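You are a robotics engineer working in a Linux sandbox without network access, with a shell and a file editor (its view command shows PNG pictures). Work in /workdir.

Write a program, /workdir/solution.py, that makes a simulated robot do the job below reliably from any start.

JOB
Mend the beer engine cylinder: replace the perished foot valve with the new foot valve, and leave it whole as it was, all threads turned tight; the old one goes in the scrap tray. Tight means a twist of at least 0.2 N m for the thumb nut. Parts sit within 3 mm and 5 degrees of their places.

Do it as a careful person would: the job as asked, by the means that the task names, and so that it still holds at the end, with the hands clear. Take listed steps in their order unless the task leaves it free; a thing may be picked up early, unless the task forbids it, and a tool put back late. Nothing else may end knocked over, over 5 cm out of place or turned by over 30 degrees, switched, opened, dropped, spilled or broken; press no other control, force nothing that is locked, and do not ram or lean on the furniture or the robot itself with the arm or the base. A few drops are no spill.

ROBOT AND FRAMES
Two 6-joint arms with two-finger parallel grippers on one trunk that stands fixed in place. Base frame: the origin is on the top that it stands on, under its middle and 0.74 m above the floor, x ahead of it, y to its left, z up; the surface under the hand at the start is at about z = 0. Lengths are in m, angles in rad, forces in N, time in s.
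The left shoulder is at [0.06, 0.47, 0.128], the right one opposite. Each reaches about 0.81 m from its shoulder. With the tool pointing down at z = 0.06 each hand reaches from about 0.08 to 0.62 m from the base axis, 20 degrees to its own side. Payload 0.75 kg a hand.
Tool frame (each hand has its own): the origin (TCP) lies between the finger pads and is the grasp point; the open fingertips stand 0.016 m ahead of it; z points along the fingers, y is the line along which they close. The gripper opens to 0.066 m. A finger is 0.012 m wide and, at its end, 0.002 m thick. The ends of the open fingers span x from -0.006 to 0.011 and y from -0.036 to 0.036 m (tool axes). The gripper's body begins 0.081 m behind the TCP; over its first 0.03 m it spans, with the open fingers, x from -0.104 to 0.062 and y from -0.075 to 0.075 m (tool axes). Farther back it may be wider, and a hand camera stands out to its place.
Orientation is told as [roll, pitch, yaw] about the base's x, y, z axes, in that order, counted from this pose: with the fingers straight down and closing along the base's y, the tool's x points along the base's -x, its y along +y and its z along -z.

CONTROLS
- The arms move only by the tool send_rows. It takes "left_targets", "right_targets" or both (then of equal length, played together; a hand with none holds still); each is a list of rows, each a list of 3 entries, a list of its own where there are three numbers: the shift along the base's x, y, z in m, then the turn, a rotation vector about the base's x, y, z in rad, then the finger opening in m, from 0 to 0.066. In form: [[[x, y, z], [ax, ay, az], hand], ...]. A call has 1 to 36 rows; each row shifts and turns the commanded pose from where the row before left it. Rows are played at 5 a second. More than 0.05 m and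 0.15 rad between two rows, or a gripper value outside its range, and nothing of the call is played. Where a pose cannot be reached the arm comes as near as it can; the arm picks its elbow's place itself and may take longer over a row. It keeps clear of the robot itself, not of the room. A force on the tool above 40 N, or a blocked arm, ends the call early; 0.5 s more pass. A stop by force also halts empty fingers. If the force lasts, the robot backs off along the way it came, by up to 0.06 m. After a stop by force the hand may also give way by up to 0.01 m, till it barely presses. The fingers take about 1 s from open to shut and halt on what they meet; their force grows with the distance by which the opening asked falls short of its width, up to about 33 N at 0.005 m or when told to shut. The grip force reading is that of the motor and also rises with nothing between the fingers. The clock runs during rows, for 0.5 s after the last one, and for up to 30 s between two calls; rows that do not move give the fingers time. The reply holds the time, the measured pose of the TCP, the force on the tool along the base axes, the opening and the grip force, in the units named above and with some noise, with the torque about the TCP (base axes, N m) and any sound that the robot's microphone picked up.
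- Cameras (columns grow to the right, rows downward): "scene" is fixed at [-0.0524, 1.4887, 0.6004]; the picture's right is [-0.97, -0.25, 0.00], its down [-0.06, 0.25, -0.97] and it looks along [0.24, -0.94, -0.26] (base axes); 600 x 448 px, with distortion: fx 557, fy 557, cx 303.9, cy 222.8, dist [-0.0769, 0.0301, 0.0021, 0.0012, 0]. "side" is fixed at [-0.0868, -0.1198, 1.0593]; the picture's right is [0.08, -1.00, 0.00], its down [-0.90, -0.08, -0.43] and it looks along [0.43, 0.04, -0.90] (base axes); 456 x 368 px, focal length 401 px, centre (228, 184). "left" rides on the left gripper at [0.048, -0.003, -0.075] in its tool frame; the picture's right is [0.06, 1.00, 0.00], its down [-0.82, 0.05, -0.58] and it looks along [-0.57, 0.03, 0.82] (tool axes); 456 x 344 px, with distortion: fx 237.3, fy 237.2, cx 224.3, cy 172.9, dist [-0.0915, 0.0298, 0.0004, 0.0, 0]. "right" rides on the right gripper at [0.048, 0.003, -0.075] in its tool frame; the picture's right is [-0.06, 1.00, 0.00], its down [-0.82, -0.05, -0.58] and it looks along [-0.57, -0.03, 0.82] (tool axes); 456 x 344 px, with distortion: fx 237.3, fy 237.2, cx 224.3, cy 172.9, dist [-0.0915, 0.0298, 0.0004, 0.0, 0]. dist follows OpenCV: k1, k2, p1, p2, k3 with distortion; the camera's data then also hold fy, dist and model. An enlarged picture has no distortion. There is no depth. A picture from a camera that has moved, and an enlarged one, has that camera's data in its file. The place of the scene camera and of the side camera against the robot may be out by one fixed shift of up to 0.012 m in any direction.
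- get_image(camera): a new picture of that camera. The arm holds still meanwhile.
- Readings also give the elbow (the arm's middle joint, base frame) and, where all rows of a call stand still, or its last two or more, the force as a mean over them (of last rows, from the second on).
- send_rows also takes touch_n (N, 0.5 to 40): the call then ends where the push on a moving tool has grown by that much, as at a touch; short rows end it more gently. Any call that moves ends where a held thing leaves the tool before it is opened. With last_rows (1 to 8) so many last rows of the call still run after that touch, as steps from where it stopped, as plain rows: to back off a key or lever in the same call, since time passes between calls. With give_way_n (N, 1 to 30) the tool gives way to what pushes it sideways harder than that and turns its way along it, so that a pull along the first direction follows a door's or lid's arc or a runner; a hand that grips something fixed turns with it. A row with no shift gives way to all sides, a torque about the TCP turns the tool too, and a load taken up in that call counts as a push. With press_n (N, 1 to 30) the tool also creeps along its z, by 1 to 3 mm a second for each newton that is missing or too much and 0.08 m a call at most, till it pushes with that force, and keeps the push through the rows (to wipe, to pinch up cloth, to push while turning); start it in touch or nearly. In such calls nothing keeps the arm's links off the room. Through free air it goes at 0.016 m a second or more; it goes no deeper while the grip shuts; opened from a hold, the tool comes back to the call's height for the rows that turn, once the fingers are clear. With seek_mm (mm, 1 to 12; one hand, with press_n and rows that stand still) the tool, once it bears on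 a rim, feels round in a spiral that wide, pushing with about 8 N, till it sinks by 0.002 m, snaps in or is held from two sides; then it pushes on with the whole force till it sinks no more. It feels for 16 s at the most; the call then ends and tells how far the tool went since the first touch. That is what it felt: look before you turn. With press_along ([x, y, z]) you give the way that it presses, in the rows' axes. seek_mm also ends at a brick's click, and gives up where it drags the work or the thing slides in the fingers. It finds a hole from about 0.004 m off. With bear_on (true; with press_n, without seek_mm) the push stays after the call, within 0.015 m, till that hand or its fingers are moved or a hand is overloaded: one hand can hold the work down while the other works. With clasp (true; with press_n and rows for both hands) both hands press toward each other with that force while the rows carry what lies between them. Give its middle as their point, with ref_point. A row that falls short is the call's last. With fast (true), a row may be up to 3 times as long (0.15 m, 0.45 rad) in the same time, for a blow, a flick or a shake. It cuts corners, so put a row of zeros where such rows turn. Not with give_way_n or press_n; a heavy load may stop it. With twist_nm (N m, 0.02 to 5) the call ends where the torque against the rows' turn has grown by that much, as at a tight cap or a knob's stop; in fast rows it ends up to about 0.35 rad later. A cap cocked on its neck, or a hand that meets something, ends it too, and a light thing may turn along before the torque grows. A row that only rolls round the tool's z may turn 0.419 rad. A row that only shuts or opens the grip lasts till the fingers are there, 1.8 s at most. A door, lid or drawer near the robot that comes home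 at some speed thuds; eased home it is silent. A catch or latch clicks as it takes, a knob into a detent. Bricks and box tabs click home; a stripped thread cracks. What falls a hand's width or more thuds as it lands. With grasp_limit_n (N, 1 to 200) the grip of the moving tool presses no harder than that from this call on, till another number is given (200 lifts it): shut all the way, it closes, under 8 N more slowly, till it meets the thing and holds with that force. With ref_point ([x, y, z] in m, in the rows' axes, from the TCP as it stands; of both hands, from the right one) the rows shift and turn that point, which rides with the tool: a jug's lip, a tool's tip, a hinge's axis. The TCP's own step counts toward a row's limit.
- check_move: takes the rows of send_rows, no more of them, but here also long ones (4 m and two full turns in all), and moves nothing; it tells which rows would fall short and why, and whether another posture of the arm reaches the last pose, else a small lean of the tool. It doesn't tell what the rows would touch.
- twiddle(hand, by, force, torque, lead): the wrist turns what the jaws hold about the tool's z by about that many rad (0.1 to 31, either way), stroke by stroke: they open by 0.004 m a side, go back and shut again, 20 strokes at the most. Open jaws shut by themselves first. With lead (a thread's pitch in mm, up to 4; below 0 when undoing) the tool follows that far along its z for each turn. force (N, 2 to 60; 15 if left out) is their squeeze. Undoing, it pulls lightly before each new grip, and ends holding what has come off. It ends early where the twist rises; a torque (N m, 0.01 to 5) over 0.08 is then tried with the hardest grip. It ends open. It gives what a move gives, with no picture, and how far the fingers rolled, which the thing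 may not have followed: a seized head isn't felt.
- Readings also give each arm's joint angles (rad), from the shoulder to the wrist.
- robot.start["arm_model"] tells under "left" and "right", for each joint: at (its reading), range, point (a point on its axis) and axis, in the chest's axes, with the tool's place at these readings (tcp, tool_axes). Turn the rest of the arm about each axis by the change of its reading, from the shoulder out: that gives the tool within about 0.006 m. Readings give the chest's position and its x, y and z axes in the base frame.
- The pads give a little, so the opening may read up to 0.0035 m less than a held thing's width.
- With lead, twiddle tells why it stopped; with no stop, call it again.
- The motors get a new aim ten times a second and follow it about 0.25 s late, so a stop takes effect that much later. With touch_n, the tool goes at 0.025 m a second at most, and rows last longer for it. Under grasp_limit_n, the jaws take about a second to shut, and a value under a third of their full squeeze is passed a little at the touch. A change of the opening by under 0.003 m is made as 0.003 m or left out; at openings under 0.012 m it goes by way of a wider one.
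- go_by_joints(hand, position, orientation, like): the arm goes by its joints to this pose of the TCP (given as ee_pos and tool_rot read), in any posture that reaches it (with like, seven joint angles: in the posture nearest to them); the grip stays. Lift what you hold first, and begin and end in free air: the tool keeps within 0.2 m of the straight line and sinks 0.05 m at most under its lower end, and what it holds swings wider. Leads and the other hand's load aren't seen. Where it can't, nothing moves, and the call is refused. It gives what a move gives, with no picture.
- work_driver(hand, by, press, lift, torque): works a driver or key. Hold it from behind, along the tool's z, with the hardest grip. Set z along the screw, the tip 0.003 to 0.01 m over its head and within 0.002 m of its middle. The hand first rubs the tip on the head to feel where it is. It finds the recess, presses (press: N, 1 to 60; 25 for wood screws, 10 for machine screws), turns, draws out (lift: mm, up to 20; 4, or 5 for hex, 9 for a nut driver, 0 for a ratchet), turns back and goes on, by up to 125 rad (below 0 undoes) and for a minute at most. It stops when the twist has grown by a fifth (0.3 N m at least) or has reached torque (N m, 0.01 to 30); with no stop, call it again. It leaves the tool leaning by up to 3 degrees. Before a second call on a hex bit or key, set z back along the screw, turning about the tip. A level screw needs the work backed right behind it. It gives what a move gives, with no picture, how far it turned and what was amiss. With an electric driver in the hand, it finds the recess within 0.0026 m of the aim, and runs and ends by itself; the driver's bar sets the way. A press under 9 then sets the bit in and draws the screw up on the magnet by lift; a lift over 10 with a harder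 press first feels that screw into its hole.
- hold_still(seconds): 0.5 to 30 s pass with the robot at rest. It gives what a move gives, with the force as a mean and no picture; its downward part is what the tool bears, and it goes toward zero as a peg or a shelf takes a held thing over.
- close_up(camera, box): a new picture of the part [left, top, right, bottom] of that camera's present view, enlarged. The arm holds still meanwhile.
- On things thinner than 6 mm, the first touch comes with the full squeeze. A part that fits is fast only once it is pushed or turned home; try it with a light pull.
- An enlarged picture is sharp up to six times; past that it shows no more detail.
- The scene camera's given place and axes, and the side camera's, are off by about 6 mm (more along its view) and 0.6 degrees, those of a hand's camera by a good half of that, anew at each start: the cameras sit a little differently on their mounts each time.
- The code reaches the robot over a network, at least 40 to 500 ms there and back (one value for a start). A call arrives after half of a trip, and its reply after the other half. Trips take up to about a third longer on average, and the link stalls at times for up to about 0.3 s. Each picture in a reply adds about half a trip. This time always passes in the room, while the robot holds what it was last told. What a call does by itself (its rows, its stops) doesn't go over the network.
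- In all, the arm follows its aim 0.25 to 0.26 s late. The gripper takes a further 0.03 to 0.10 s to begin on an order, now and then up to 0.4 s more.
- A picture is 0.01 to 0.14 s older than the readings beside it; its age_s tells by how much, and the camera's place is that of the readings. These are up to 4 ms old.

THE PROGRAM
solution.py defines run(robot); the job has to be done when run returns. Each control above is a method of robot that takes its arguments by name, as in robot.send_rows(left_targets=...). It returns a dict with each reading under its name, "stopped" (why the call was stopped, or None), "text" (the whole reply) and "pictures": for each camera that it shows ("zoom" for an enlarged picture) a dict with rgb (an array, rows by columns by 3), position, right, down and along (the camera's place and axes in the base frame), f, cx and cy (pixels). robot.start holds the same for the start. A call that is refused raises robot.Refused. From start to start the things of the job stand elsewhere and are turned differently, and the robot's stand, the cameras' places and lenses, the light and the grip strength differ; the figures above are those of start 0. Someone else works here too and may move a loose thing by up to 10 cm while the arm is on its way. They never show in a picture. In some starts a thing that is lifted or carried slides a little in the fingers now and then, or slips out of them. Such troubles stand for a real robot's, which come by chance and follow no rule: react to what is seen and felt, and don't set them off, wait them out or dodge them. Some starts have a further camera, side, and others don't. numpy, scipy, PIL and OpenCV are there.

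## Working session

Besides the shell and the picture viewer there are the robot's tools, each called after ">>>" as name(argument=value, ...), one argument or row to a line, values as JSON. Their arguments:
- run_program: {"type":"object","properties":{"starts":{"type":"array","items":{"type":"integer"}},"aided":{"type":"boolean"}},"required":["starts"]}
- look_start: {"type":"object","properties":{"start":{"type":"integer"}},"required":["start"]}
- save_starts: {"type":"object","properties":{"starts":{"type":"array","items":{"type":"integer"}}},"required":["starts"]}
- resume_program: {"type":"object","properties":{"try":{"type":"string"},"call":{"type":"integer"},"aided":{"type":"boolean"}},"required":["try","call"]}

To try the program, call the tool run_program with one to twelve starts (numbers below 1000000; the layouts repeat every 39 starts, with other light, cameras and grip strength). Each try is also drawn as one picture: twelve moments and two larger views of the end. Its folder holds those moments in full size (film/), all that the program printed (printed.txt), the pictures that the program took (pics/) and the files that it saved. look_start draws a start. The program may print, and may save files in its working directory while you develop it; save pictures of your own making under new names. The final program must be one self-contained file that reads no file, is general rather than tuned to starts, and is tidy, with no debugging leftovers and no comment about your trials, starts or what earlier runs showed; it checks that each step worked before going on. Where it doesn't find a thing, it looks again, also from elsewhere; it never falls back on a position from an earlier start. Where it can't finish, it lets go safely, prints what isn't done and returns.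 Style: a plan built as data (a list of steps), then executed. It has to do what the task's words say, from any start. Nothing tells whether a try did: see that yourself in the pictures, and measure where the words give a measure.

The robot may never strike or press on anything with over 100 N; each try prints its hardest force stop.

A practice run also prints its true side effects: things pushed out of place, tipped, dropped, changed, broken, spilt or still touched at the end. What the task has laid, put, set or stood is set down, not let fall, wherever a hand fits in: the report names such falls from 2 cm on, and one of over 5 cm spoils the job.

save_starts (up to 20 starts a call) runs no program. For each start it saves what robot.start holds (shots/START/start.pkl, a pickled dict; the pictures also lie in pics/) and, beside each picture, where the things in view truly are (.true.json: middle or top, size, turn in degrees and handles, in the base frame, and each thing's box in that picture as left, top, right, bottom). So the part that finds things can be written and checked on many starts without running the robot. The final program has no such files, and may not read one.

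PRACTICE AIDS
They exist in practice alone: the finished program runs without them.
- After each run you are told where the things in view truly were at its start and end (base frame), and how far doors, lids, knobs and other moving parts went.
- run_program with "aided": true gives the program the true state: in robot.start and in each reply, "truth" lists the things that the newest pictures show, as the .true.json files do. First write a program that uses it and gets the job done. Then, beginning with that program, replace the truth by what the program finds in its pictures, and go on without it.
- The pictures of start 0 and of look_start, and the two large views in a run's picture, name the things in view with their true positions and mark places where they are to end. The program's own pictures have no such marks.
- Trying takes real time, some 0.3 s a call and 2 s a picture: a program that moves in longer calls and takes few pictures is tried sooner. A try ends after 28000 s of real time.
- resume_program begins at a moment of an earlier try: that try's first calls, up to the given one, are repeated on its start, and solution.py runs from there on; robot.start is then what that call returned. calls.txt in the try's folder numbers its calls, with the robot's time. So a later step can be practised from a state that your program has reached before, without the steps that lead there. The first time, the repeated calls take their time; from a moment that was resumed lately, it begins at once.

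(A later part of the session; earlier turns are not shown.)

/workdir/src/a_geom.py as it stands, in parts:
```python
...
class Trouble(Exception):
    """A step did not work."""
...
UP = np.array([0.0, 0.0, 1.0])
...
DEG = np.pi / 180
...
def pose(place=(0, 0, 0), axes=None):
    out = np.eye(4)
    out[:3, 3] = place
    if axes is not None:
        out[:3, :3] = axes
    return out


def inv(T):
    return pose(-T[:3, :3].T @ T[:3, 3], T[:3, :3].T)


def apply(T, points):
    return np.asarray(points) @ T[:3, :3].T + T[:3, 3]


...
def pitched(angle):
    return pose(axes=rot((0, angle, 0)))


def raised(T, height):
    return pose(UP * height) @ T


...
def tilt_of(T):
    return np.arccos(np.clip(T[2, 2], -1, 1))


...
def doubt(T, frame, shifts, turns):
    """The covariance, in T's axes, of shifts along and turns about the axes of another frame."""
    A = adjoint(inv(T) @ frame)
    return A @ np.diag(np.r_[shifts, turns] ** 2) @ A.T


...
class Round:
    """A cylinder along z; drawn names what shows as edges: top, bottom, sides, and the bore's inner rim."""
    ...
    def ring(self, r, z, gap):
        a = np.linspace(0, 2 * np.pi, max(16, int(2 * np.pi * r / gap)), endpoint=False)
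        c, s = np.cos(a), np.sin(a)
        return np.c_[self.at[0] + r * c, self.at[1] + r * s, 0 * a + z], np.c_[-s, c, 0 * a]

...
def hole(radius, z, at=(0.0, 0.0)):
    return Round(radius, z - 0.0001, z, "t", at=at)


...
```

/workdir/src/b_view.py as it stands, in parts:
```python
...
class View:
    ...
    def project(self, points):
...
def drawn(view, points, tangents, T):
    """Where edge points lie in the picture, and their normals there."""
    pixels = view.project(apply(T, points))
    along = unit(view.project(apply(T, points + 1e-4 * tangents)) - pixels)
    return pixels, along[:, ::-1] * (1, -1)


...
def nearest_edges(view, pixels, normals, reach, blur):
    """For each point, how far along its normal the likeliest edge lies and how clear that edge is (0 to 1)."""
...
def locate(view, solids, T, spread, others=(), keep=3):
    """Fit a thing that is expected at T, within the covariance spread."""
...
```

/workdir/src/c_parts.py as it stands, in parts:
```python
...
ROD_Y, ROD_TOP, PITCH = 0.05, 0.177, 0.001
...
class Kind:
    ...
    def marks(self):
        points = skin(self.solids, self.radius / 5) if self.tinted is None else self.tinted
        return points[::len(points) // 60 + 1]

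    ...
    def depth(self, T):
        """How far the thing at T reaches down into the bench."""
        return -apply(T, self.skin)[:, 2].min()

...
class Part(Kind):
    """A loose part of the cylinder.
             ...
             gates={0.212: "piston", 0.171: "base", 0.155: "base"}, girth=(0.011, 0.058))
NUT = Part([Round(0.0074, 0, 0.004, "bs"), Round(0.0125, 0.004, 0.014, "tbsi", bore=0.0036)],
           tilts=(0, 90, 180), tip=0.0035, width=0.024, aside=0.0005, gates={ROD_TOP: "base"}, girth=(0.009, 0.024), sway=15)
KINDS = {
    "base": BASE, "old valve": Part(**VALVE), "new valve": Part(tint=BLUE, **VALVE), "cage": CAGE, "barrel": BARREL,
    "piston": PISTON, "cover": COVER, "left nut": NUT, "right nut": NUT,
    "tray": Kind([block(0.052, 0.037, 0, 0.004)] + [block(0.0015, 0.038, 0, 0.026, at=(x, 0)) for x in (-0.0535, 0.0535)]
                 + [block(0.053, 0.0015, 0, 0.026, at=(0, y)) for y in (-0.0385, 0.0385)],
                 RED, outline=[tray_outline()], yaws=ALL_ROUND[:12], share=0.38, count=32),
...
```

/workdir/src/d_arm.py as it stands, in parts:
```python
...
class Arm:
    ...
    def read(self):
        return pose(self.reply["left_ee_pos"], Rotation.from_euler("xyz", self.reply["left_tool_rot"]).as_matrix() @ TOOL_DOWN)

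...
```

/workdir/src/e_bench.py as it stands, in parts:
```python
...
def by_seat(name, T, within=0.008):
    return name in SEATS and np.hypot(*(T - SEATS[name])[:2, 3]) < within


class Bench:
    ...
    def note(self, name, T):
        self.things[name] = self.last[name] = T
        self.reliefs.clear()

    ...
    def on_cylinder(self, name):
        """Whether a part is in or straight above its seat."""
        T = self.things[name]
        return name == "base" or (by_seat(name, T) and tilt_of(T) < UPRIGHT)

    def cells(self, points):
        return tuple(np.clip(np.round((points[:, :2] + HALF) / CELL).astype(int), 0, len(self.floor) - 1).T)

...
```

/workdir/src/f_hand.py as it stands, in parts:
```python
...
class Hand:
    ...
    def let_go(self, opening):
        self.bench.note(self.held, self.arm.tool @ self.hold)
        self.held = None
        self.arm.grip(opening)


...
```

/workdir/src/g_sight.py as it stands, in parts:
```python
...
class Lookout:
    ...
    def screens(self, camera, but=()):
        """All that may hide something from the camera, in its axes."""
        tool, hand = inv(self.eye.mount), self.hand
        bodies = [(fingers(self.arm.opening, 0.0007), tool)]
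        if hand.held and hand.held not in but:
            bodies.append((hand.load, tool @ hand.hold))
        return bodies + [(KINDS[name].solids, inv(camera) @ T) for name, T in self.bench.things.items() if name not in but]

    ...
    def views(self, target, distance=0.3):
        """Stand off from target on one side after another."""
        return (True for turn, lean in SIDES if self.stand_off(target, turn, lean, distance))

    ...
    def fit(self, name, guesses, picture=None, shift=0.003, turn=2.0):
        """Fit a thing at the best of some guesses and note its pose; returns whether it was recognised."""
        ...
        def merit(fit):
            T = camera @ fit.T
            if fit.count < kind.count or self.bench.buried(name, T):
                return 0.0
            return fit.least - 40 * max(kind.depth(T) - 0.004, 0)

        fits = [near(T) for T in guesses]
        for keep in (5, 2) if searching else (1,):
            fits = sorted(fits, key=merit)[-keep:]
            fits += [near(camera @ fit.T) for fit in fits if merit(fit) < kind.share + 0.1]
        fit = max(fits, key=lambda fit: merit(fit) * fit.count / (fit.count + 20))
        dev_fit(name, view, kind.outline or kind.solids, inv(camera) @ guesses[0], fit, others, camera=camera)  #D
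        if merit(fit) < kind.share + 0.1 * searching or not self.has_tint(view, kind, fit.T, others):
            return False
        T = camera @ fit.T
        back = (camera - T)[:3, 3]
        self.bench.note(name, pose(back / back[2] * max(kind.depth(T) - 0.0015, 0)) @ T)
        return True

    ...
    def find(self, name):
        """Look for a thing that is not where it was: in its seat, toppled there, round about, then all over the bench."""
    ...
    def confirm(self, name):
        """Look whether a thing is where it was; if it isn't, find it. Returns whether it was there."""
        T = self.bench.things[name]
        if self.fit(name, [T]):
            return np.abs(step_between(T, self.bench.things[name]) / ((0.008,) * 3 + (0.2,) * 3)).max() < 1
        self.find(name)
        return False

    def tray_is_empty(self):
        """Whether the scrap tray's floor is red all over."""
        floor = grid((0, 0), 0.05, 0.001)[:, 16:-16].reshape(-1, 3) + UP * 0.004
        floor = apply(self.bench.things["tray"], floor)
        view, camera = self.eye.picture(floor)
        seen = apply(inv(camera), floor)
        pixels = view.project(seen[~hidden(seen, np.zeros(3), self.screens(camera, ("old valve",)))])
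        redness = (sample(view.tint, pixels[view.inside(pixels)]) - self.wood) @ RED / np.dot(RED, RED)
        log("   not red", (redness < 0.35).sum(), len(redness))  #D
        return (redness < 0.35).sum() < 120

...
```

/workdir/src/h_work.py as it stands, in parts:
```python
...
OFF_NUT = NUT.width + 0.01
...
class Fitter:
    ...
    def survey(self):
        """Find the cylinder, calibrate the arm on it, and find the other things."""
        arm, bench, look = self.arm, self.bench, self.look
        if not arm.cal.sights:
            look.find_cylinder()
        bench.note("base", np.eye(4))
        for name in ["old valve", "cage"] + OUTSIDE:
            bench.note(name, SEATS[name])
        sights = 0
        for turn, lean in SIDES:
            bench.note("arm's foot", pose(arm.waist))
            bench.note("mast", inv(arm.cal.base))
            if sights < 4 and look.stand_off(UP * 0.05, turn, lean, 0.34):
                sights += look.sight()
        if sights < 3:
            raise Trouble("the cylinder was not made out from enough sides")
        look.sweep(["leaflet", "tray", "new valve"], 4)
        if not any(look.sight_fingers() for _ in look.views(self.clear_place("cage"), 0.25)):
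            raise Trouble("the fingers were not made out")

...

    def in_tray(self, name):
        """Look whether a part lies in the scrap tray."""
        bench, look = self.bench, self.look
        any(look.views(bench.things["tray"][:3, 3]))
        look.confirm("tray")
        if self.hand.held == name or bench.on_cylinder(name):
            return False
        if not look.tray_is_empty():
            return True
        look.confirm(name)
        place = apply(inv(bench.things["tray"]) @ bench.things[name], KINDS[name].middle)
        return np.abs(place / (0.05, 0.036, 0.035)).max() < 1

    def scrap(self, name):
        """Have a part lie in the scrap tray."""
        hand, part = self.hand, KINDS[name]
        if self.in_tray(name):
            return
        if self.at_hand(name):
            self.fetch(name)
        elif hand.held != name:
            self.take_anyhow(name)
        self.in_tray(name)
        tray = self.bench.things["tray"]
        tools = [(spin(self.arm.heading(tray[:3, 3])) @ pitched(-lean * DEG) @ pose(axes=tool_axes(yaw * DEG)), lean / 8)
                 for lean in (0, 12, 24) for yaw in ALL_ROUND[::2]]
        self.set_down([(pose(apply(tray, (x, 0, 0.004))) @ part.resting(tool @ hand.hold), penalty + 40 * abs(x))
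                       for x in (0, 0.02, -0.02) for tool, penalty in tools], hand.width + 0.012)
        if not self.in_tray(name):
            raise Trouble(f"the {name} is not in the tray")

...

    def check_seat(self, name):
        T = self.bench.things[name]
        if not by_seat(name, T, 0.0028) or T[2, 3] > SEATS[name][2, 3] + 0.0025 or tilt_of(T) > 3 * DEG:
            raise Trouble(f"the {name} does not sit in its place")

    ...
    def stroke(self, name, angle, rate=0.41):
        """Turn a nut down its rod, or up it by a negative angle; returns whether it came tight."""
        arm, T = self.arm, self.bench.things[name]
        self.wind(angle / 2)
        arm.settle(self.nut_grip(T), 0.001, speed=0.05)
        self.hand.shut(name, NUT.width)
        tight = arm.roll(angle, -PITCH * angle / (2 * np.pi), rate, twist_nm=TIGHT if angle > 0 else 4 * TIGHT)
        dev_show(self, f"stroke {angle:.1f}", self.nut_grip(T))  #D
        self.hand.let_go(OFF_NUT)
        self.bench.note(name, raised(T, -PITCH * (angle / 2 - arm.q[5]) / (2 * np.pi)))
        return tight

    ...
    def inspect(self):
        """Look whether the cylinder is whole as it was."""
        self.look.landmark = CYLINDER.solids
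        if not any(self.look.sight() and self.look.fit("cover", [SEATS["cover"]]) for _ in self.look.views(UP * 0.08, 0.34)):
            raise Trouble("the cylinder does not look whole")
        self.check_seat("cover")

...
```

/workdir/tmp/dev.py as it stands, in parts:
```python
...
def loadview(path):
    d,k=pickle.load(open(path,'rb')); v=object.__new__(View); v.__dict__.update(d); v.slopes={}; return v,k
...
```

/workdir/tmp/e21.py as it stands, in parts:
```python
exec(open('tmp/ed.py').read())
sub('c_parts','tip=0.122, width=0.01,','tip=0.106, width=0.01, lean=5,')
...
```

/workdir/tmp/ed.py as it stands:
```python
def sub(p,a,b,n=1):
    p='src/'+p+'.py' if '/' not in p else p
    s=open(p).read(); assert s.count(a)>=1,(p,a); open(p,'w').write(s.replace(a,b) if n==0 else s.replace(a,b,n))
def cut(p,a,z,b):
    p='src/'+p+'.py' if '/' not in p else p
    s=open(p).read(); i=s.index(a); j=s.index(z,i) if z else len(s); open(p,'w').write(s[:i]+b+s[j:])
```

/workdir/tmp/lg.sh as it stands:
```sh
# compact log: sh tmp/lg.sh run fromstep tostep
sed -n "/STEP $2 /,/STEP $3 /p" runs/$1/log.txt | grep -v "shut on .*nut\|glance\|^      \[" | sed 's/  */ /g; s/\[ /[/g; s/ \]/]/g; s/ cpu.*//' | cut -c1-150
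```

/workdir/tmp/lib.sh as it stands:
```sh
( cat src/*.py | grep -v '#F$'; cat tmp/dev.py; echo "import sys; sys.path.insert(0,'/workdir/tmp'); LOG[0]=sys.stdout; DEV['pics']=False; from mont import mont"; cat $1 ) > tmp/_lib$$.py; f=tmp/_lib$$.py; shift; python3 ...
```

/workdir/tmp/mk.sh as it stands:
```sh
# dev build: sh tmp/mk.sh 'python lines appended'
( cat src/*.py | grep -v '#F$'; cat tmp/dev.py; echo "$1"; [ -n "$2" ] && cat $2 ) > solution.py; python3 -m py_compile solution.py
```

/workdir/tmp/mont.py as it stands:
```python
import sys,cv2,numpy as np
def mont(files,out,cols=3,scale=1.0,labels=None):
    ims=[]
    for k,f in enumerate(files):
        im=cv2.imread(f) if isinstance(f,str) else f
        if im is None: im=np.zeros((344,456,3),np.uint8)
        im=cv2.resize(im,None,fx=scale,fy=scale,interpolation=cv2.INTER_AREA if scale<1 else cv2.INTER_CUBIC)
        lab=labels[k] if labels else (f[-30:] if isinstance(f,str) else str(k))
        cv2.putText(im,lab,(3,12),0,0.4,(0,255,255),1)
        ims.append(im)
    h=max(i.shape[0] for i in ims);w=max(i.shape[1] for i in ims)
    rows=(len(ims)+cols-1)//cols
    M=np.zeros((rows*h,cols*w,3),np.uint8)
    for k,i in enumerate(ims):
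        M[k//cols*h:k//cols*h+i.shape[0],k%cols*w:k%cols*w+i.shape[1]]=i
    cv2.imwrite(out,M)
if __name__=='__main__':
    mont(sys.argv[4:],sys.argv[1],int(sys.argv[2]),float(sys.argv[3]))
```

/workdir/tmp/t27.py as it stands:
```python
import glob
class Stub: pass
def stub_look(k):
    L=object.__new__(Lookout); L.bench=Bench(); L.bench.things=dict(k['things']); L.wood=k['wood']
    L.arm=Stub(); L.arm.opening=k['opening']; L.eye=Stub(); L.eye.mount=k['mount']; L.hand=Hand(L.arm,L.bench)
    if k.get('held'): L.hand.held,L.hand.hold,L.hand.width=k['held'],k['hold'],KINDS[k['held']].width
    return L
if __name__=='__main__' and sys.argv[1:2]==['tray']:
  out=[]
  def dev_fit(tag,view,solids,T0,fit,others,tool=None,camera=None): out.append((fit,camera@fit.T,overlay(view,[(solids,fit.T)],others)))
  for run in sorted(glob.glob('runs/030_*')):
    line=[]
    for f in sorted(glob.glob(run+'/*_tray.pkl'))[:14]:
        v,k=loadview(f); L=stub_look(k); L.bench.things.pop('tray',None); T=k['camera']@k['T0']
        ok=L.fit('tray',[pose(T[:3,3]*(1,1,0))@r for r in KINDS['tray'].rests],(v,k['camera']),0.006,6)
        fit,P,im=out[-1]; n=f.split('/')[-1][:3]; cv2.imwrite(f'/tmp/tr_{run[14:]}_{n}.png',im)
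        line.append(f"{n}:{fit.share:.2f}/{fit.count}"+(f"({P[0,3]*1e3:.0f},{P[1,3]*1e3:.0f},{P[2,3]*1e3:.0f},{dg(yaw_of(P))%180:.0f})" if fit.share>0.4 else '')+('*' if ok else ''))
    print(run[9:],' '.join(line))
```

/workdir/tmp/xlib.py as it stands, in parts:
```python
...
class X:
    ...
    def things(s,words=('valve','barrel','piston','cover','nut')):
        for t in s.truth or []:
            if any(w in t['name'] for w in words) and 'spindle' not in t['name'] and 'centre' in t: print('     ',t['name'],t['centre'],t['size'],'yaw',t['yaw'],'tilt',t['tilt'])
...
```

```bash
cd /workdir; sh tmp/lg.sh 034_start34 14 18 | grep -v "choose\|in?\|lowered" | sed 's/ F \[/ F[/; s/share //' | cut -c1-132 | tail -n +8
```

```text
 bears t=680 off [-1.5 -0.3 -0.4] [-0.2 0.1 -0.1] F[0.4, -2.4, 2.8] Tz -0.02 o 22.8 q5 2.79
 [117_left_nut] 0.61/0.61 n 272 d [1.2 0.7 -0.1] [0.4 -0. 0.] at [0.1 49.8 169.7] tilt 0.6 yaw -118.8
 height left nut 4.7 []
 stroke 4.7 t=703 off [-1.4 -0.8 -1.8] [-0.2 0.5 -0.] F[0.8, -2.4, -0.9] Tz 0.07 o 24.4 q5 -2.38
 stroke 4.7 t=713 off [-0.9 -0.7 0.4] [0.8 0.3 0.] F[-3.1, 4.4, 0.0] Tz 0.04 o 23.8 q5 -2.37
 stroke 4.7 t=726 off [0.9 -0.7 -0.6] [-0.2 0.5 0.] F[-2.8, 2.1, 0.4] Tz 0.06 o 22.8 q5 -2.39
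 stroke 4.7 t=738 off [-0.2 -0.5 -1.] [-0.3 -0.5 -0.] F[1.5, -0.9, -0.2] Tz 0.06 o 22.6 q5 -2.37
 stroke 4.7 t=747 off [-1.1 -0.9 -0.9] [-0.2 -0.4 -0.] F[0.2, 0.6, 2.4] Tz 0.04 o 22.6 q5 -2.36
 [118_left_nut] 0.62/0.60 n 273 d [0.1 -0.2 -0.1] [0.2 -0.4 0.] at [0.3 49.6 165.8] tilt 0.8 yaw -118.8
 height left nut 0.8 []
STEP 15 run the right nut down t=756 call 583
 [119_right_nut] 0.63/0.62 n 181 d [0. -0.3 -4.6] [-0.9 0.2 -0.] at [102.5 28.4 -6.] tilt 0.9 yaw 135.0
 grip at t=769 off [0.6 0.1 1.4] [0. 0.3 0.2] F[-1.1, 0.5, -0.9] Tz 0.06 o 41.6 q5 1.46
 [120_held] 0.56/0.52 n 225 d [-1.4 0. 3.8] [-0.2 -1.1 0.] at [-0.2 0. 24.5] tilt 178.7 yaw 90.2
 [121_held] 0.56/0.55 n 234 d [-0. 0.1 0.1] [-0.2 0. -0.] at [-0.3 0.1 24.6] tilt 178.7 yaw 90.2
 [122_sight] 0.73/0.70 n 186 d [0.2 -0.8 0.1] [0.3 0.1 0.] 
 gate 0.177 try 0 t=791 off [-0.2 -0.7 2.1] [-0.4 0.1 -0.] F[-1.9, 1.8, -2.0] Tz 0.06 o 24.4 q5 2.80
 bears t=798 off [-0.2 0.4 -4.6] [-0.1 0.2 -0.1] F[2.3, -2.2, 3.7] Tz -0.04 o 24.4 q5 2.80
 [123_right_nut] 0.55/0.53 n 267 d [0.7 -0.1 -0.4] [0.9 -0.3 -0.] at [0.1 -50.3 165.5] tilt 0.3 yaw -126.5
 height right nut 0.5 []
STEP 16 tighten the nuts t=812 call 627
 [124_right_nut] 0.55/0.53 n 278 d [0.1 -0.1 -0.] [-0.5 -0.8 0.] at [0.2 -50.4 165.5] tilt 0.7 yaw -126.5
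 height right nut 0.5 []
 stroke 3.0 t=827 off [-0.7 -0.7 -0.1] [0. 0.4 0.] F[-2.7, 0.5, 0.3] Tz 0.07 o 24.0 q5 -1.51
 [125_left_nut] 0.58/0.56 n 292 d [-0. 0.3 0.1] [0.4 -0.3 0.] at [0.3 49.9 165.9] tilt 1.2 yaw -118.7
 height left nut 0.9 []
 stroke 3.0 t=848 off [-0.5 -0.4 -0.6] [-0. 0.1 0.] F[-1.0, 0.5, 0.5] Tz 0.04 o 22.8 q5 -1.51
 [126_right_nut] 0.55/0.50 n 267 d [0.3 0.2 0.2] [1.4 -0.6 0.1] at [0.4 -50.1 165.2] tilt 1.4 yaw -126.5
 height right nut 0.2 []
 stroke 3.0 t=869 off [-0.3 -0.4 -1.6] [0.5 0.2 -0.] F[-2.3, -1.4, -6.2] Tz 0.08 o 24.4 q5 -1.52
 [127_left_nut] 0.67/0.66 n 280 d [0. -0.5 -0.2] [-0.6 0.6 -0.] at [0.3 49.4 165.3] tilt 0.6 yaw -118.8
 height left nut 0.3 []
 stroke 3.0 t=891 off [-0.3 -0.1 -0.9] [0.6 0.4 0.] F[-0.6, 2.1, -3.3] Tz 0.06 o 24.0 q5 -1.52
 [128_right_nut] 0.55/0.54 n 265 d [-0.1 -0.2 -0.6] [-0.8 0.5 -0.] at [0.3 -50.3 164.1] tilt 0.6 yaw -126.5
 height right nut -0.9 []
 stroke 3.0 t=911 off [0.1 0.2 -1.4] [0.1 0.3 -0.] F[-1.8, 2.4, 0.0] Tz 0.07 o 24.2 q5 -1.52
 [129_left_nut] 0.64/0.63 n 276 d [-0.1 0.1 0.1] [0.1 -0.2 0.] at [0.2 49.5 164.8] tilt 0.8 yaw -118.8
 height left nut -0.2 []
 stroke 3.0 t=930 off [0.8 1.1 -2.] [0.6 0.2 -0.] F[0.8, -0.2, 0.6] Tz 0.05 o 24.4 q5 -1.51
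 [130_right_nut] 0.55/0.54 n 268 d [-0.2 -0.2 0.3] [-0.2 0.1 -0.] at [0.1 -50.6 163.9] tilt 0.6 yaw -126.5
 height right nut -1.1 []
TROUBLE the fingers did not get the right nut t 943.4 call 705 at [-9.9 -55.4 182.3] ['tighten:1854', 'stroke:1816', 'shut:1251']
 [131_right_nut] 0.56/0.53 n 257 d [0.1 0.4 0.1] [0.3 0.1 0.] at [0.2 -50.2 164.] tilt 0.5 yaw -126.5
 height right nut -1.0 []
 stroke 3.0 t=965 off [-0.8 -0.9 -0.1] [0.5 -0.1 -0.] F[-1.4, 1.5, -2.5] Tz 0.09 o 22.6 q5 -1.48
 [132_left_nut] 0.61/0.60 n 279 d [-0.1 0.1 0.2] [-0. 0.2 -0.] at [0.1 49.6 164.5] tilt 0.6 yaw -118.8
 height left nut -0.5 []
 stroke 3.0 t=988 off [0.5 0.3 -0.6] [0.6 -1. -0.] F[3.3, -2.4, 0.0] Tz 0.17 o 24.4 q5 -1.48
 [133_right_nut] 0.53/0.50 n 267 d [0.3 0.1 0.2] [0.3 -0.5 0.] at [0.5 -50. 163.7] tilt 1.1 yaw -126.5
 height right nut -1.3 []
 STOP stopped in row 5 (left hand): the torque grew by the amount asked; the commanded pose is now the measured one
 stroke 3.0 t=1003 off [-8.3 -0.7 0.6] [0.6 0.9 -0.] F[0.3, -0.3, 3.0] Tz 0.0 o 22.6 q5 1.11
 [134_left_nut] 0.65/0.61 n 272 d [-0. 0.2 0.2] [-0.1 0.3 -0.] at [0.1 49.8 164.3] tilt 0.4 yaw -118.8
 height left nut -0.7 []
 STOP stopped in row 7 (left hand): the torque grew by the amount asked; the commanded pose is now the measured one
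 stroke 3.0 t=1020 off [-1.3 0. -1.] [0.3 0.7 0.] F[0.0, 0.6, -0.7] Tz -0.12 o 22.6 q5 0.91
 [135_right_nut] 0.57/0.53 n 268 d [-0. -0.3 -0.1] [0. -0.2 -0.] at [0.4 -50.3 163.5] tilt 1.3 yaw -126.5
 height right nut -1.5 []
 STOP stopped in row 6 (left hand): the torque grew by the amount asked; the commanded pose is now the measured one
 stroke 3.0 t=1040 off [-9.8 -0.5 0.6] [0.2 2.8 -0.] F[-2.1, 0.7, 2.9] Tz 0.15 o 21.6 q5 1.01
STEP 17 make sure that the cylinder is whole t=1042 call 772
 [136_sight] 0.68/0.64 n 709 d [-0.4 -0. -0.4] [0. 0.1 0.] 
 [137_cover] 0.81/0.73 n 345 d [-0.4 -0. 0.4] [-2.4 0.7 0.] at [-0.4 -0. 149.4] tilt 2.5 yaw 0.0
STEP 18 make sure that the perished valve is in the scrap tray t=1046 call 776
```

```bash
cd /workdir && sh tmp/lg.sh 034_start34 3 4 | grep -v "in?\|lowered" | sed 's/ F \[/ F[/; s/share //' | cut -c1-140 | tail -n +8; cd runs/034_start34; python3 ../../tmp/mont.py ../../tmp/m.png 4 0.7 $(ls 0[23]*_right_nut.jpg | tail -n 5) 119_right_nut.jpg 120_held.jpg 135_right_nut.jpg
```

```text
 stroke t=230 off [0.3 -0.8 1.] [-0.3 -0.5 -0.] F[2.2, -2.9, 4.5] Tz -0.04 o 22.8 q5 2.79
 stroke t=241 off [0.3 -1.3 0.8] [-0.4 -0.7 -0.] F[0.7, -2.3, -0.3] Tz -0.08 o 22.6 q5 2.80
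 stroke t=250 off [0.2 -0.5 0.4] [-0.3 -0.5 0.] F[0.6, -0.5, 3.2] Tz -0.02 o 22.6 q5 2.79
 pull 1.2 -5.7
 pull 3.8 -6.6
 choose room 0.028 yaw 22.9 lean [-0.3 0.2] at [140.3 52.2 19.5]
 STOP stopped in row 14 (left hand): the held thing left the tool; the commanded pose is now the measured one
TROUBLE the arm was stopped (stopped in row 14 (left hand): the held thing left the tool; the commanded pose is now the measured one) t 256.
 DROPPED right nut [144.7 53.5 53.7]
 find right nut
 [041_right_nut] 0.18/0.17 n 138 d [0.5 19. 7.8] [-87.6 49. 94.4] at [145.2 72.5 7.8] tilt 85.6 yaw 118.9
 [042_right_nut] 0.68/0.66 n 133 d [-0.7 -4.9 -5.4] [0.9 0. 0.] at [103.4 27.3 -5.4] tilt 0.9 yaw 0.0
 choose room 0.012 yaw 45.0 lean [0. -0.] at [102.8 29.1 18.1]
STEP 4 take off the cover t=280 call 177ls: cannot access '0[23]*_right_nut.jpg': No such file or directory
```

View /workdir/tmp/m.png

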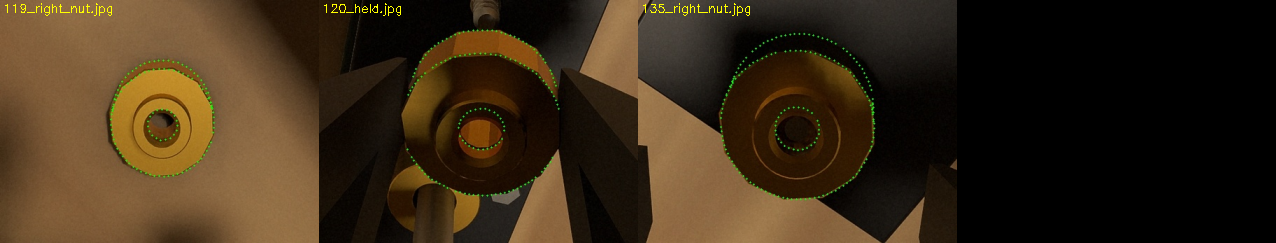

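```bash
cd /workdir && cat > tmp/t37.py <<'EOF'
exec(open('tmp/t27.py').read().split("if __name__")[0])
FLIP=pose(UP*0.018)@pitched(np.pi)
ims=[]
for f in ['034_start34/042_right_nut','034_start34/119_right_nut','034_start34/123_right_nut','032_start10/144_right_nut','032_start6/045_left_nut','033_start25/096_left_nut']:
    v,k=loadview(f'runs/{f}.pkl'); T=k['T']
    if tilt_of(k['camera']@T)<1: T=T@FLIP
    line=[]
    for r in np.arange(0.003,0.0086,0.0003):
        P,t=Round(r,0,0).ring(r,0,0.0005); px,n=drawn(v,P,t,T); shift,clear=nearest_edges(v,px,n,1.5,0.8); line.append((clear*np.exp(-0.5*(shift/0.8)**2)).mean())
    print(f,np.round(line,1))
    c=v.project(apply(T,UP*0.005))[0]; s=0.018*v.f[0]/T[2,3]; M=np.array([[150/s,0,150-c[0]*150/s],[0,150/s,150-c[1]*150/s]])
    ims.append(cv2.warpAffine(v.rgb[:,:,::-1],M,(300,300),flags=cv2.INTER_CUBIC))
print(np.arange(0.003,0.0086,0.0003)*1e3)
cv2.imwrite('tmp/m.png',cv2.resize(np.hstack(ims),None,fx=0.7,fy=0.7))
EOF
sh tmp/lib.sh tmp/t37.py
```

```text
034_start34/042_right_nut [0.5 0.4 0.3 0.2 0.6 0.7 0.3 0.1 0.1 0.1 0.1 0.4 0.5 0.8 0.6 0.1 0.1 0.2 0.2]
034_start34/119_right_nut [0.3 0.3 0.4 0.2 0.4 0.5 0.2 0.1 0.1 0.1 0.1 0.2 0.5 0.8 0.4 0.3 0.2 0.2 0.1]
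034_start34/123_right_nut [0.3 0.4 0.3 0.2 0.4 0.4 0.1 0.1 0.1 0.1 0.1 0.1 0.4 0.4 0.5 0.1 0.3 0.2 0.2]
032_start10/144_right_nut [0.4 0.4 0.3 0.1 0.4 0.9 0.3 0.2 0.1 0.  0.1 0.2 0.6 0.9 0.6 0.6 0.2 0.2 0.2]
032_start6/045_left_nut [0.3 0.2 0.1 0.1 0.6 0.8 0.1 0.1 0.  0.  0.  0.1 0.5 0.6 0.5 0.2 0.1 0.1 0.1]
033_start25/096_left_nut [0.  0.1 0.1 0.1 0.  0.  0.1 0.1 0.1 0.1 0.1 0.2 0.1 0.1 0.1 0.1 0.  0.  0. ]
[3.  3.3 3.6 3.9 4.2 4.5 4.8 5.1 5.4 5.7 6.  6.3 6.6 6.9 7.2 7.5 7.8 8.1 8.4]
```

View /workdir/tmp/m.png

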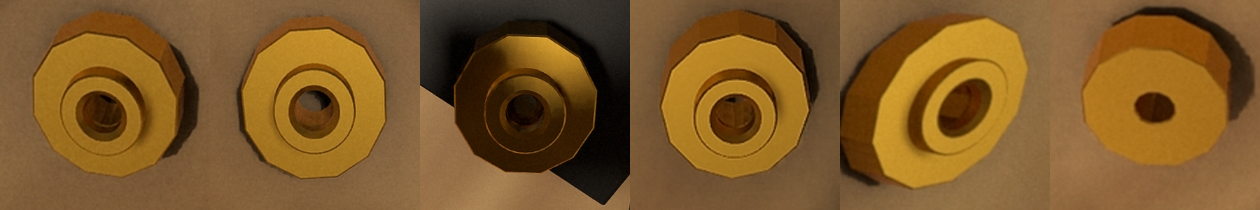

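```bash
cd /workdir && python3 - <<'EOF'
exec(open('tmp/ed.py').read())
sub('c_parts','NUT = Part([Round(0.0074, 0, 0.004, "bs"), Round(0.0125, 0.004, 0.014, "tbsi", bore=0.0036)],','NUT = Part([Round(0.007, 0, 0.004), hole(0.0045, 0), Round(0.0125, 0.004, 0.014, "tbsi", bore=0.0036)],')
EOF
cat > tmp/t38.py <<'EOF'
exec(open('tmp/t27.py').read().split("if __name__")[0])
FLIP=pose(UP*0.018)@pitched(np.pi)
down=['034_start34/042_right_nut','034_start34/119_right_nut','034_start34/123_right_nut','032_start10/144_right_nut','032_start6/045_left_nut']
up=[]
for f in sorted(glob.glob('runs/03[234]_*/*_nut.pkl')):
    v,k=loadview(f); B=k['camera']@k['T']
    if abs(B[2,3])<0.006 and tilt_of(B)<0.1 and f[5:-4] not in down: up.append(f[5:-4])
for tag,fs in (('down',down),('up',up)):
  rows=[]
  for f in fs:
    v,k=loadview(f'runs/{f}.pkl'); T=k['camera']@k['T']; L=stub_look(k); name=f.split('/')[1][4:].replace('_',' ')
    if tilt_of(T)>1: T=T@FLIP
    r=[]
    for G in (T,T@FLIP):
        sp=doubt(G,pose(apply(G,NUT.marks.mean(0))),(0.003,0.003,0.004),(DEG,DEG,DEG)); fit=locate(v,NUT.solids,inv(k['camera'])@G,sp,L.screens(k['camera'],(name,)))
        r+=[fit.least,fit.count,NUT.depth(k['camera']@fit.T)*1e3]
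    if max(r[0],r[3])>0.35: rows.append(r)
  rows=np.array(rows); print(tag,len(rows))
  if tag=='down': print(rows.round(2))
  else: print(np.percentile(rows,[0,10,50,90,100],axis=0).round(2))
  for b in (0.25,0.35): print('  evidence ratio down/up',b,np.sort(rows[:,4]*(rows[:,3]-b)/(rows[:,1]*(rows[:,0]-b))).round(2)[[0,1,2,-3,-2,-1]])
EOF
sh tmp/lib.sh tmp/t38.py
```

```text
down 5
[[   0.65  131.      5.53    0.74  211.      1.69]
 [   0.62  180.      6.7     0.67  295.      2.72]
 [   0.52  268.   -165.42    0.57  460.   -169.53]
 [   0.65  131.      8.51    0.73  208.      4.72]
 [   0.58  101.      7.52    0.64  159.      2.62]]
  evidence ratio down/up 0.25 [1.87 1.87 1.91 1.91 1.98 2.  ]
  evidence ratio down/up 0.35 [1.96 2.   2.02 2.02 2.11 2.16]
up 83
[[  0.41 119.    -0.81   0.28 186.    -4.79]
 [  0.49 250.6   -0.25   0.3  422.6   -4.09]
 [  0.55 274.     0.46   0.35 470.    -3.38]
 [  0.61 294.8    1.36   0.4  507.6   -2.37]
 [  0.72 314.     2.27   0.45 551.    -1.48]]
  evidence ratio down/up 0.25 [0.19 0.22 0.23 0.96 0.96 1.01]
  evidence ratio down/up 0.35 [-1.11 -0.87 -0.7   0.56  0.66  0.7 ]
```

```bash
cd /workdir && for r in runs/03[34]_*; do echo -n "${r#runs/} "; grep -A1 "torque grew" $r/log.txt | grep stroke | sed -E 's/.*off \[ *([-0-9.]+) +([-0-9.]+).*/(\1,\2)/' | tr '\n' ' '; sed -n '/STEP 17/,/STEP 18/p' $r/log.txt | grep _cover | sed -E 's/.* at //; s/  */ /g' | tr '\n' ' '; grep height $r/log.txt | tail -n 2 | awk '{printf $4" "}'; echo; done; sh tmp/lg.sh 034_start27 8 9 | grep -v "in?\|choose" | sed 's/ F \[/ F[/; s/share //' | cut -c1-140;
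```

```text
033_start17 (1.2,0.4) (0.3,1.1) (-1.,-1.3) [ 0.1 0.1 148.3] tilt 0.5 yaw -0.4 0.2 0.2 
033_start20 (-0.1,-0.5) (-0.,1.5) (0.,-0.) [ -0. -0.6 147.7] tilt 0.6 yaw -0.1 0.2 -0.5 
033_start22 
033_start25 (0.2,-0.9) (-0.7,-0.2) (-1.4,-0.5) [ 0.4 0. 147.9] tilt 0.4 yaw -0.1 -0.1 -0.6 
033_start26 (0.2,2.) (-1.3,-1.5) (-2.6,0.6) (-0.1,-0.7) [ -0.2 0.6 148.5] tilt 0.5 yaw 0.1 -1.6 -1.0 
033_start27 
033_start28 (-0.4,1.) (0.,-0.3) (-0.,0.1) [ 0.6 0.3 148.3] tilt 0.3 yaw 0.3 -0.6 -0.1 
033_start29 
034_start22 (1.3,-0.6) (-1.,0.8) (0.4,-0.6) [ 0.5 -0. 147.7] tilt 0.3 yaw 0.2 -0.4 0.2 
034_start27 (-0.3,-0.9) (-1.2,-0.1) (-4.7,-1.7) [ -0.1 0.4 148.2] tilt 0.4 yaw -0.3 -0.7 -0.8 
034_start29 (-0.5,-0.7) (0.4,1.) (-0.6,-1.7) [ 0.1 0.4 148.5] tilt 0.4 yaw -0.9 -1.0 -0.5 
034_start31 (0.,-0.) (0.6,-0.3) (0.6,0.1) [ -0.1 0. 148.4] tilt 0.5 yaw -0.0 -0.2 -0.5 
034_start32 (0.3,-1.2) (0.4,-0.5) (-0.7,-1.7) [ 0.1 0.3 148.3] tilt 0.4 yaw -0.2 0.2 0.2 
034_start33 (-1.,-0.5) (-0.4,1.6) (-1.9,-2.) [ 0.8 -0.3 148.2] tilt 0.6 yaw -0.4 -0.4 -0.7 
034_start34 (-8.3,-0.7) (-1.3,0.) (-9.8,-0.5) [ -0.4 -0. 149.4] tilt 2.5 yaw 0.0 -0.7 -1.5 
034_start35 (-1.,1.4) (0.2,-0.4) (-1.4,-0.6) [ 0.1 0.4 148.5] tilt 0.6 yaw -0.1 1.0 -0.7 
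STEP 8 put the perished valve in the scrap tray t=458 call 266
 [058_tray] 0.40/0.34 n 66 d [-2.2 -0.9 -0.] [0. -0. 0.1] at [116.3 -179.2 0.] tilt 0.0 yaw 175.6
 find tray
 [059_tray] 0.62/0.51 n 71 d [-15.9 13.3 -0.] [-0. -0. 85.6] at [102.7 -165. -0.] tilt 0.0 yaw 85.6
 [060_sight] 0.79/0.76 n 345 d [-0. -0.1 -0.3] [-0.1 0.1 0.] 
 [061_old_valve] 0.80/0.76 n 203 d [0. -0.2 -0.4] [0.1 -0.1 0.] at [0. -0.2 17.6] tilt 0.2 yaw -0.0
 grip at t=489 off [-0.5 -0.3 -3.3] [-0.2 -0. -0.4] F[-2.1, 2.5, -0.5] Tz 0.12 o 39.8 q5 -0.24
 shut on old valve: 21.8
TROUBLE the fingers did not get the old valve t 491.1 call 291 at [0.2 -1.3 54.4] ['scrap:1679', 'fetch:1649', 'take:1580', 'shut:1251']
 [062_tray] 0.70/0.63 n 67 d [-0.2 0.7 -0.] [0. 0. 1.3] at [102.4 -164.3 -0.] tilt 0.0 yaw 86.9
 [063_sight] 0.81/0.78 n 372 d [-0.2 -0.2 -0.1] [0. 0.1 -0.] 
 [064_old_valve] 0.79/0.77 n 204 d [0.1 -0.2 -0.] [0.2 -0. -0.] at [0.2 -0.4 17.5] tilt 0.2 yaw -0.0
 grip at t=513 off [0.6 -0.4 1.1] [0.2 -0.3 -0.2] F[-0.3, -0.1, -2.1] Tz 0.01 o 39.8 q5 -0.23
 shut on old valve: 9.4
 [065_tray] 0.72/0.63 n 55 d [-0.3 -0.5 -0.] [0. -0. -1.2] at [102.1 -164.8 -0.] tilt 0.0 yaw 85.7
 [066_held] 0.65/0.63 n 242 d [-0.1 0.1 -0.2] [-0.1 -0.4 0.] at [4. 0.1 42.1] tilt 178.2 yaw 122.6
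 lowered t=529 off [-0.5 -0.6 -1.] [0. -0.3 -0.2] F[4.7, -5.9, 0.8] Tz 0.02 o 9.4 q5 -0.05
 bears t=530 off [-0.3 -0.8 -0.9] [0. -0.3 -0.2] F[2.2, -2.5, -0.4] Tz 0.01 o 9.4 q5 -0.05
 [067_tray] 0.65/0.58 n 71 d [0.1 -0.4 -0.] [0. 0. 1.3] at [102.2 -165.2 -0.] tilt 0.0 yaw 87.0
 not red 578 4909
STEP 9 fit the new valve t=535 call 324
```

```bash
cd /workdir && sh tmp/lg.sh 034_start27 14 15 | grep -v "in?\|stroke" | sed 's/ F \[/ F[/; s/share //' | cut -c1-130 | head -22; sh tmp/lg.sh 034_start27 18 19 | sed 's/share //' | cut -c1-130 | grep "tray\|red\|TROUBLE\|0\.[4-9][0-9] n"; grep -h "not red" runs/034*/log.txt | awk '{printf $3" "}'
```

```text
STEP 14 run the left nut down t=788 call 518
 choose room 0.028 yaw -104.6 lean [0. -0.] at [-139.4 0.6 19.]
 choose room 0.028 yaw -104.6 lean [0. -0.] at [-139.4 0.6 19.]
 [098_left_nut] 0.13/0.11 n 233 d [4.4 2. -5.4] [0. 0.1 -0.] at [-134.9 3.1 -6.] tilt 0.1 yaw -14.6
 find left nut
 [099_left_nut] 0.02/0.02 n 88 d [0.8 -0.6 11.8] [-24. 86.6 24.4] at [-138.5 0.5 11.8] tilt 89.0 yaw 29.9
 [100_left_nut] 0.24/0.22 n 125 d [-1.3 -16.1 18.8] [-98.3 54.1 88.3] at [-70.8 17.6 18.8] tilt 96.2 yaw -59.9
 [101_left_nut] 0.65/0.60 n 130 d [-0.3 -1.9 -0.7] [1. -0.1 -0.] at [-85.1 64.5 -0.7] tilt 1.0 yaw -0.0
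TROUBLE the hand has no room at the left nut t 795.8 call 525 at [-167.6 61.5 198.] ['run_down:1833', 'start_nut:1798', 'fetch:164
 [104_rack] 0.19/0.16 n 111 d [-3.8 -25.7 -0.] [0. -0. 120.1] at [11.3 85.6 -0.] tilt 0.0 yaw 120.1
 [105_rack] 0.22/0.20 n 136 d [10.7 -13.6 0.] [0. 0. 114.9] at [2.6 64.8 0.] tilt 0.0 yaw 114.9
 [106_rack] 0.15/0.13 n 156 d [-23.3 5.9 -0.] [-0. 0. 164.7] at [-125.5 167.7 -0.] tilt 0.0 yaw 164.7
 choose room 0.028 yaw 179.8 lean [0.9 -24.1] at [-92.4 64.2 16.6]
 [108_left_nut] 0.62/0.59 n 217 d [-1.3 -0.4 -1.2] [0. 0.5 0.] at [-86.4 64.1 -1.9] tilt 1.1 yaw 0.0
 grip at t=838 off [0.1 0.7 -0.1] [-0.1 0.1 0.1] F[-0.5, 3.3, 6.1] Tz 0.01 o 41.3 q5 -1.61
 choose room 0.028 yaw -90.1 lean [23.8 -0.7] at [-188.1 -27.5 17.3]
 [109_held] 0.55/0.53 n 167 d [0.5 -0.1 0.4] [-0. 0.2 -0.1] at [0.4 -0.2 19.3] tilt 156.3 yaw -0.3
 lowered t=851 off [-0.8 0. -0.] [0.2 -0. 0.1] F[0.2, 0.2, 1.4] Tz 0.01 o 24.2 q5 -0.26
 lowered t=852 off [-0.5 -0.4 -1.4] [0.2 -0. -0.] F[0.3, -0.7, 0.4] Tz -0.02 o 24.2 q5 -0.26
 lowered t=853 off [-0.7 0.1 -2.2] [0.2 -0. -0.] F[0.2, -0.2, 1.8] Tz -0.03 o 24.2 q5 -0.26
 bears t=854 off [-0.7 0.1 -2.2] [0.2 -0. -0.] F[-0.5, 0.1, 4.0] Tz -0.03 o 24.2 q5 -0.26
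 [110_left_nut] 0.59/0.57 n 193 d [0.7 -0. 0.6] [0.3 0.1 0.] at [-187.9 -19.9 -1.5] tilt 0.5 yaw 90.0
STEP 18 make sure that the perished valve is in the scrap tray t=1342 call 833
 [135_tray] 0.81/0.72 n 45 d [-0.6 2.1 -0.] [0. 0. -1.2] at [101.6 -163.1 -0.] tilt 0.0 yaw 85.8
 not red 30 3704
 [137_old_valve] 0.63/0.52 n 103 d [-6.4 7.2 13.7] [-123.4 48.8 72.] at [98.9 -140.8 13.7] tilt 116.6 yaw -34.8
 [203_old_valve] 0.46/0.41 n 74 d [-5.5 -5.3 17.8] [65.8 68.4 -68.7] at [-370.7 13.6 17.8] tilt 87.4 yaw -86.4
TROUBLE not found: old valve t 1792.3 call 950 at [-210.5 51.1 212.5] ['scrap:1676', 'in_tray:1669', 'confirm:1438', 'find:1431', 
 [227_old_valve] 0.60/0.48 n 93 d [-5.9 8.1 13.5] [-120.7 61.8 76.] at [99.3 -139.8 13.5] tilt 117.0 yaw -57.9
 [293_old_valve] 0.50/0.43 n 87 d [11.7 -44.5 24.6] [-72.2 69.7 70.4] at [-353.5 -22.5 24.6] tilt 91.8 yaw -97.3
TROUBLE not found: old valve t 2248.9 call 1063 at [-208.2 54. 215.4] ['recover:1891', 'find:1431', 'sweep:1414']
 [317_old_valve] 0.55/0.51 n 159 d [-8.9 10.2 25.2] [-124.5 64.4 71.9] at [96.4 -137.8 25.2] tilt 121.6 yaw -58.2
 [318_tray] 0.76/0.66 n 48 d [-0.1 -0.2 -0.] [0. 0. -0.4] at [101.5 -163.3 -0.] tilt 0.0 yaw 85.5
 not red 74 4237
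 [320_old_valve] 0.62/0.60 n 143 d [-0.9 0.7 27.7] [-126.3 50.4 68.] at [95.5 -137.1 27.7] tilt 120.4 yaw -36.5
715 720 578 30 74 475 612 490 501 704 736 728 722 551 592 726 733 
```

```bash
cd /workdir && cat > tmp/e22.py <<'EOF'
exec(open('tmp/ed.py').read())
sub('g_sight','return fit.least - 40 * max(kind.depth(T) - 0.004, 0)','return fit.least - 15 * max(kind.depth(T) - 0.004, 0)')
sub('g_sight','fit = max(fits, key=lambda fit: merit(fit) * fit.count / (fit.count + 20))','fit = max(fits, key=lambda fit: (max(merit(fit) - kind.share, 0) * fit.count, merit(fit)))')
sub('g_sight','.sum() < 120','.sum() < 20')
cut('h_work','''        bench, look = self.bench, self.look
        any(look.views(bench.things["tray"]''','    def scrap','''        bench, look = self.bench, self.look
        loose = self.hand.held != name and not bench.on_cylinder(name)
        expected = loose and bench.in_tray(name)
        any(look.views(bench.things["tray"][:3, 3]))
        look.confirm("tray")
        if expected and not look.tray_is_empty():
            return True
        if loose:
            look.confirm(name)
        return loose and bench.in_tray(name)

''')
sub('e_bench','''    def cells(self''','''    def in_tray(self, name):
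        middle = apply(inv(self.things["tray"]) @ self.things[name], KINDS[name].middle)
        return np.abs(middle / (0.05, 0.036, 0.035)).max() < 1

    def cells(self''')
sub('h_work','''"new valve"], 4)
''','''"new valve"], 4)
        look.find("tray")
''')
sub('h_work','def check_seat(self, name):','def check_seat(self, name, most_tilt=3 * DEG):')
sub('h_work','tilt_of(T) > 3 * DEG:','tilt_of(T) > most_tilt:')
sub('h_work','''            raise Trouble("the cylinder does not look whole")
        self.check_seat("cover")''','''            raise Trouble("the cylinder does not look whole")
        self.check_seat("cover", 1.6 * DEG)''')
sub('h_work','''        self.hand.let_go(OFF_NUT)
        self.bench.note(name, raised(T, -PITCH''','''        tight = tight and by_seat(name, arm.tool @ self.hand.hold, 0.0065)
        self.hand.let_go(OFF_NUT)
        self.bench.note(name, raised(T, -PITCH''')
EOF
python3 tmp/e22.py; sh tmp/mk.sh 'LAST=4; DROPS={6:{2:0.6,3:0.8},10:{2:0.75,3:0.5},36:{2:0.3,3:0.9},37:{2:0.05,3:0.7}}' tmp/drop.py; grep -c pull runs/034*/log.txt; grep "pull\|STEP [234]" runs/034_start3[123]/log.txt | sed -E 's/.*(pull|STEP)//; s/ take.*/:/' | tr '\n' '|'
```

```text
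runs/034_start22/log.txt:6
runs/034_start27/log.txt:3
runs/034_start29/log.txt:8
runs/034_start31/log.txt:4
runs/034_start32/log.txt:6
runs/034_start33/log.txt:7
runs/034_start34/log.txt:4
runs/034_start35/log.txt:4
 2:| -0.1 -7.699999999999999| 3.4 -9.5| 3:| 1.1 -3.9000000000000004| 4.8 -5.5| 4:| 2:| -0.0 -8.7| 0.1 -14.1| 2.6 -3.8000000000000003| 6.4 -2.9| 3:| 2.0 -2.2| 5.5 -2.2| 4:| 2:| 0.0 -3.2| 3.6 -6.6| 3:| -0.0 -3.3000000000000003| 0.1 -9.8| 0.3 -13.399999999999999| 2.8 -0.30000000000000004| 6.9 0.0| 4:|
```

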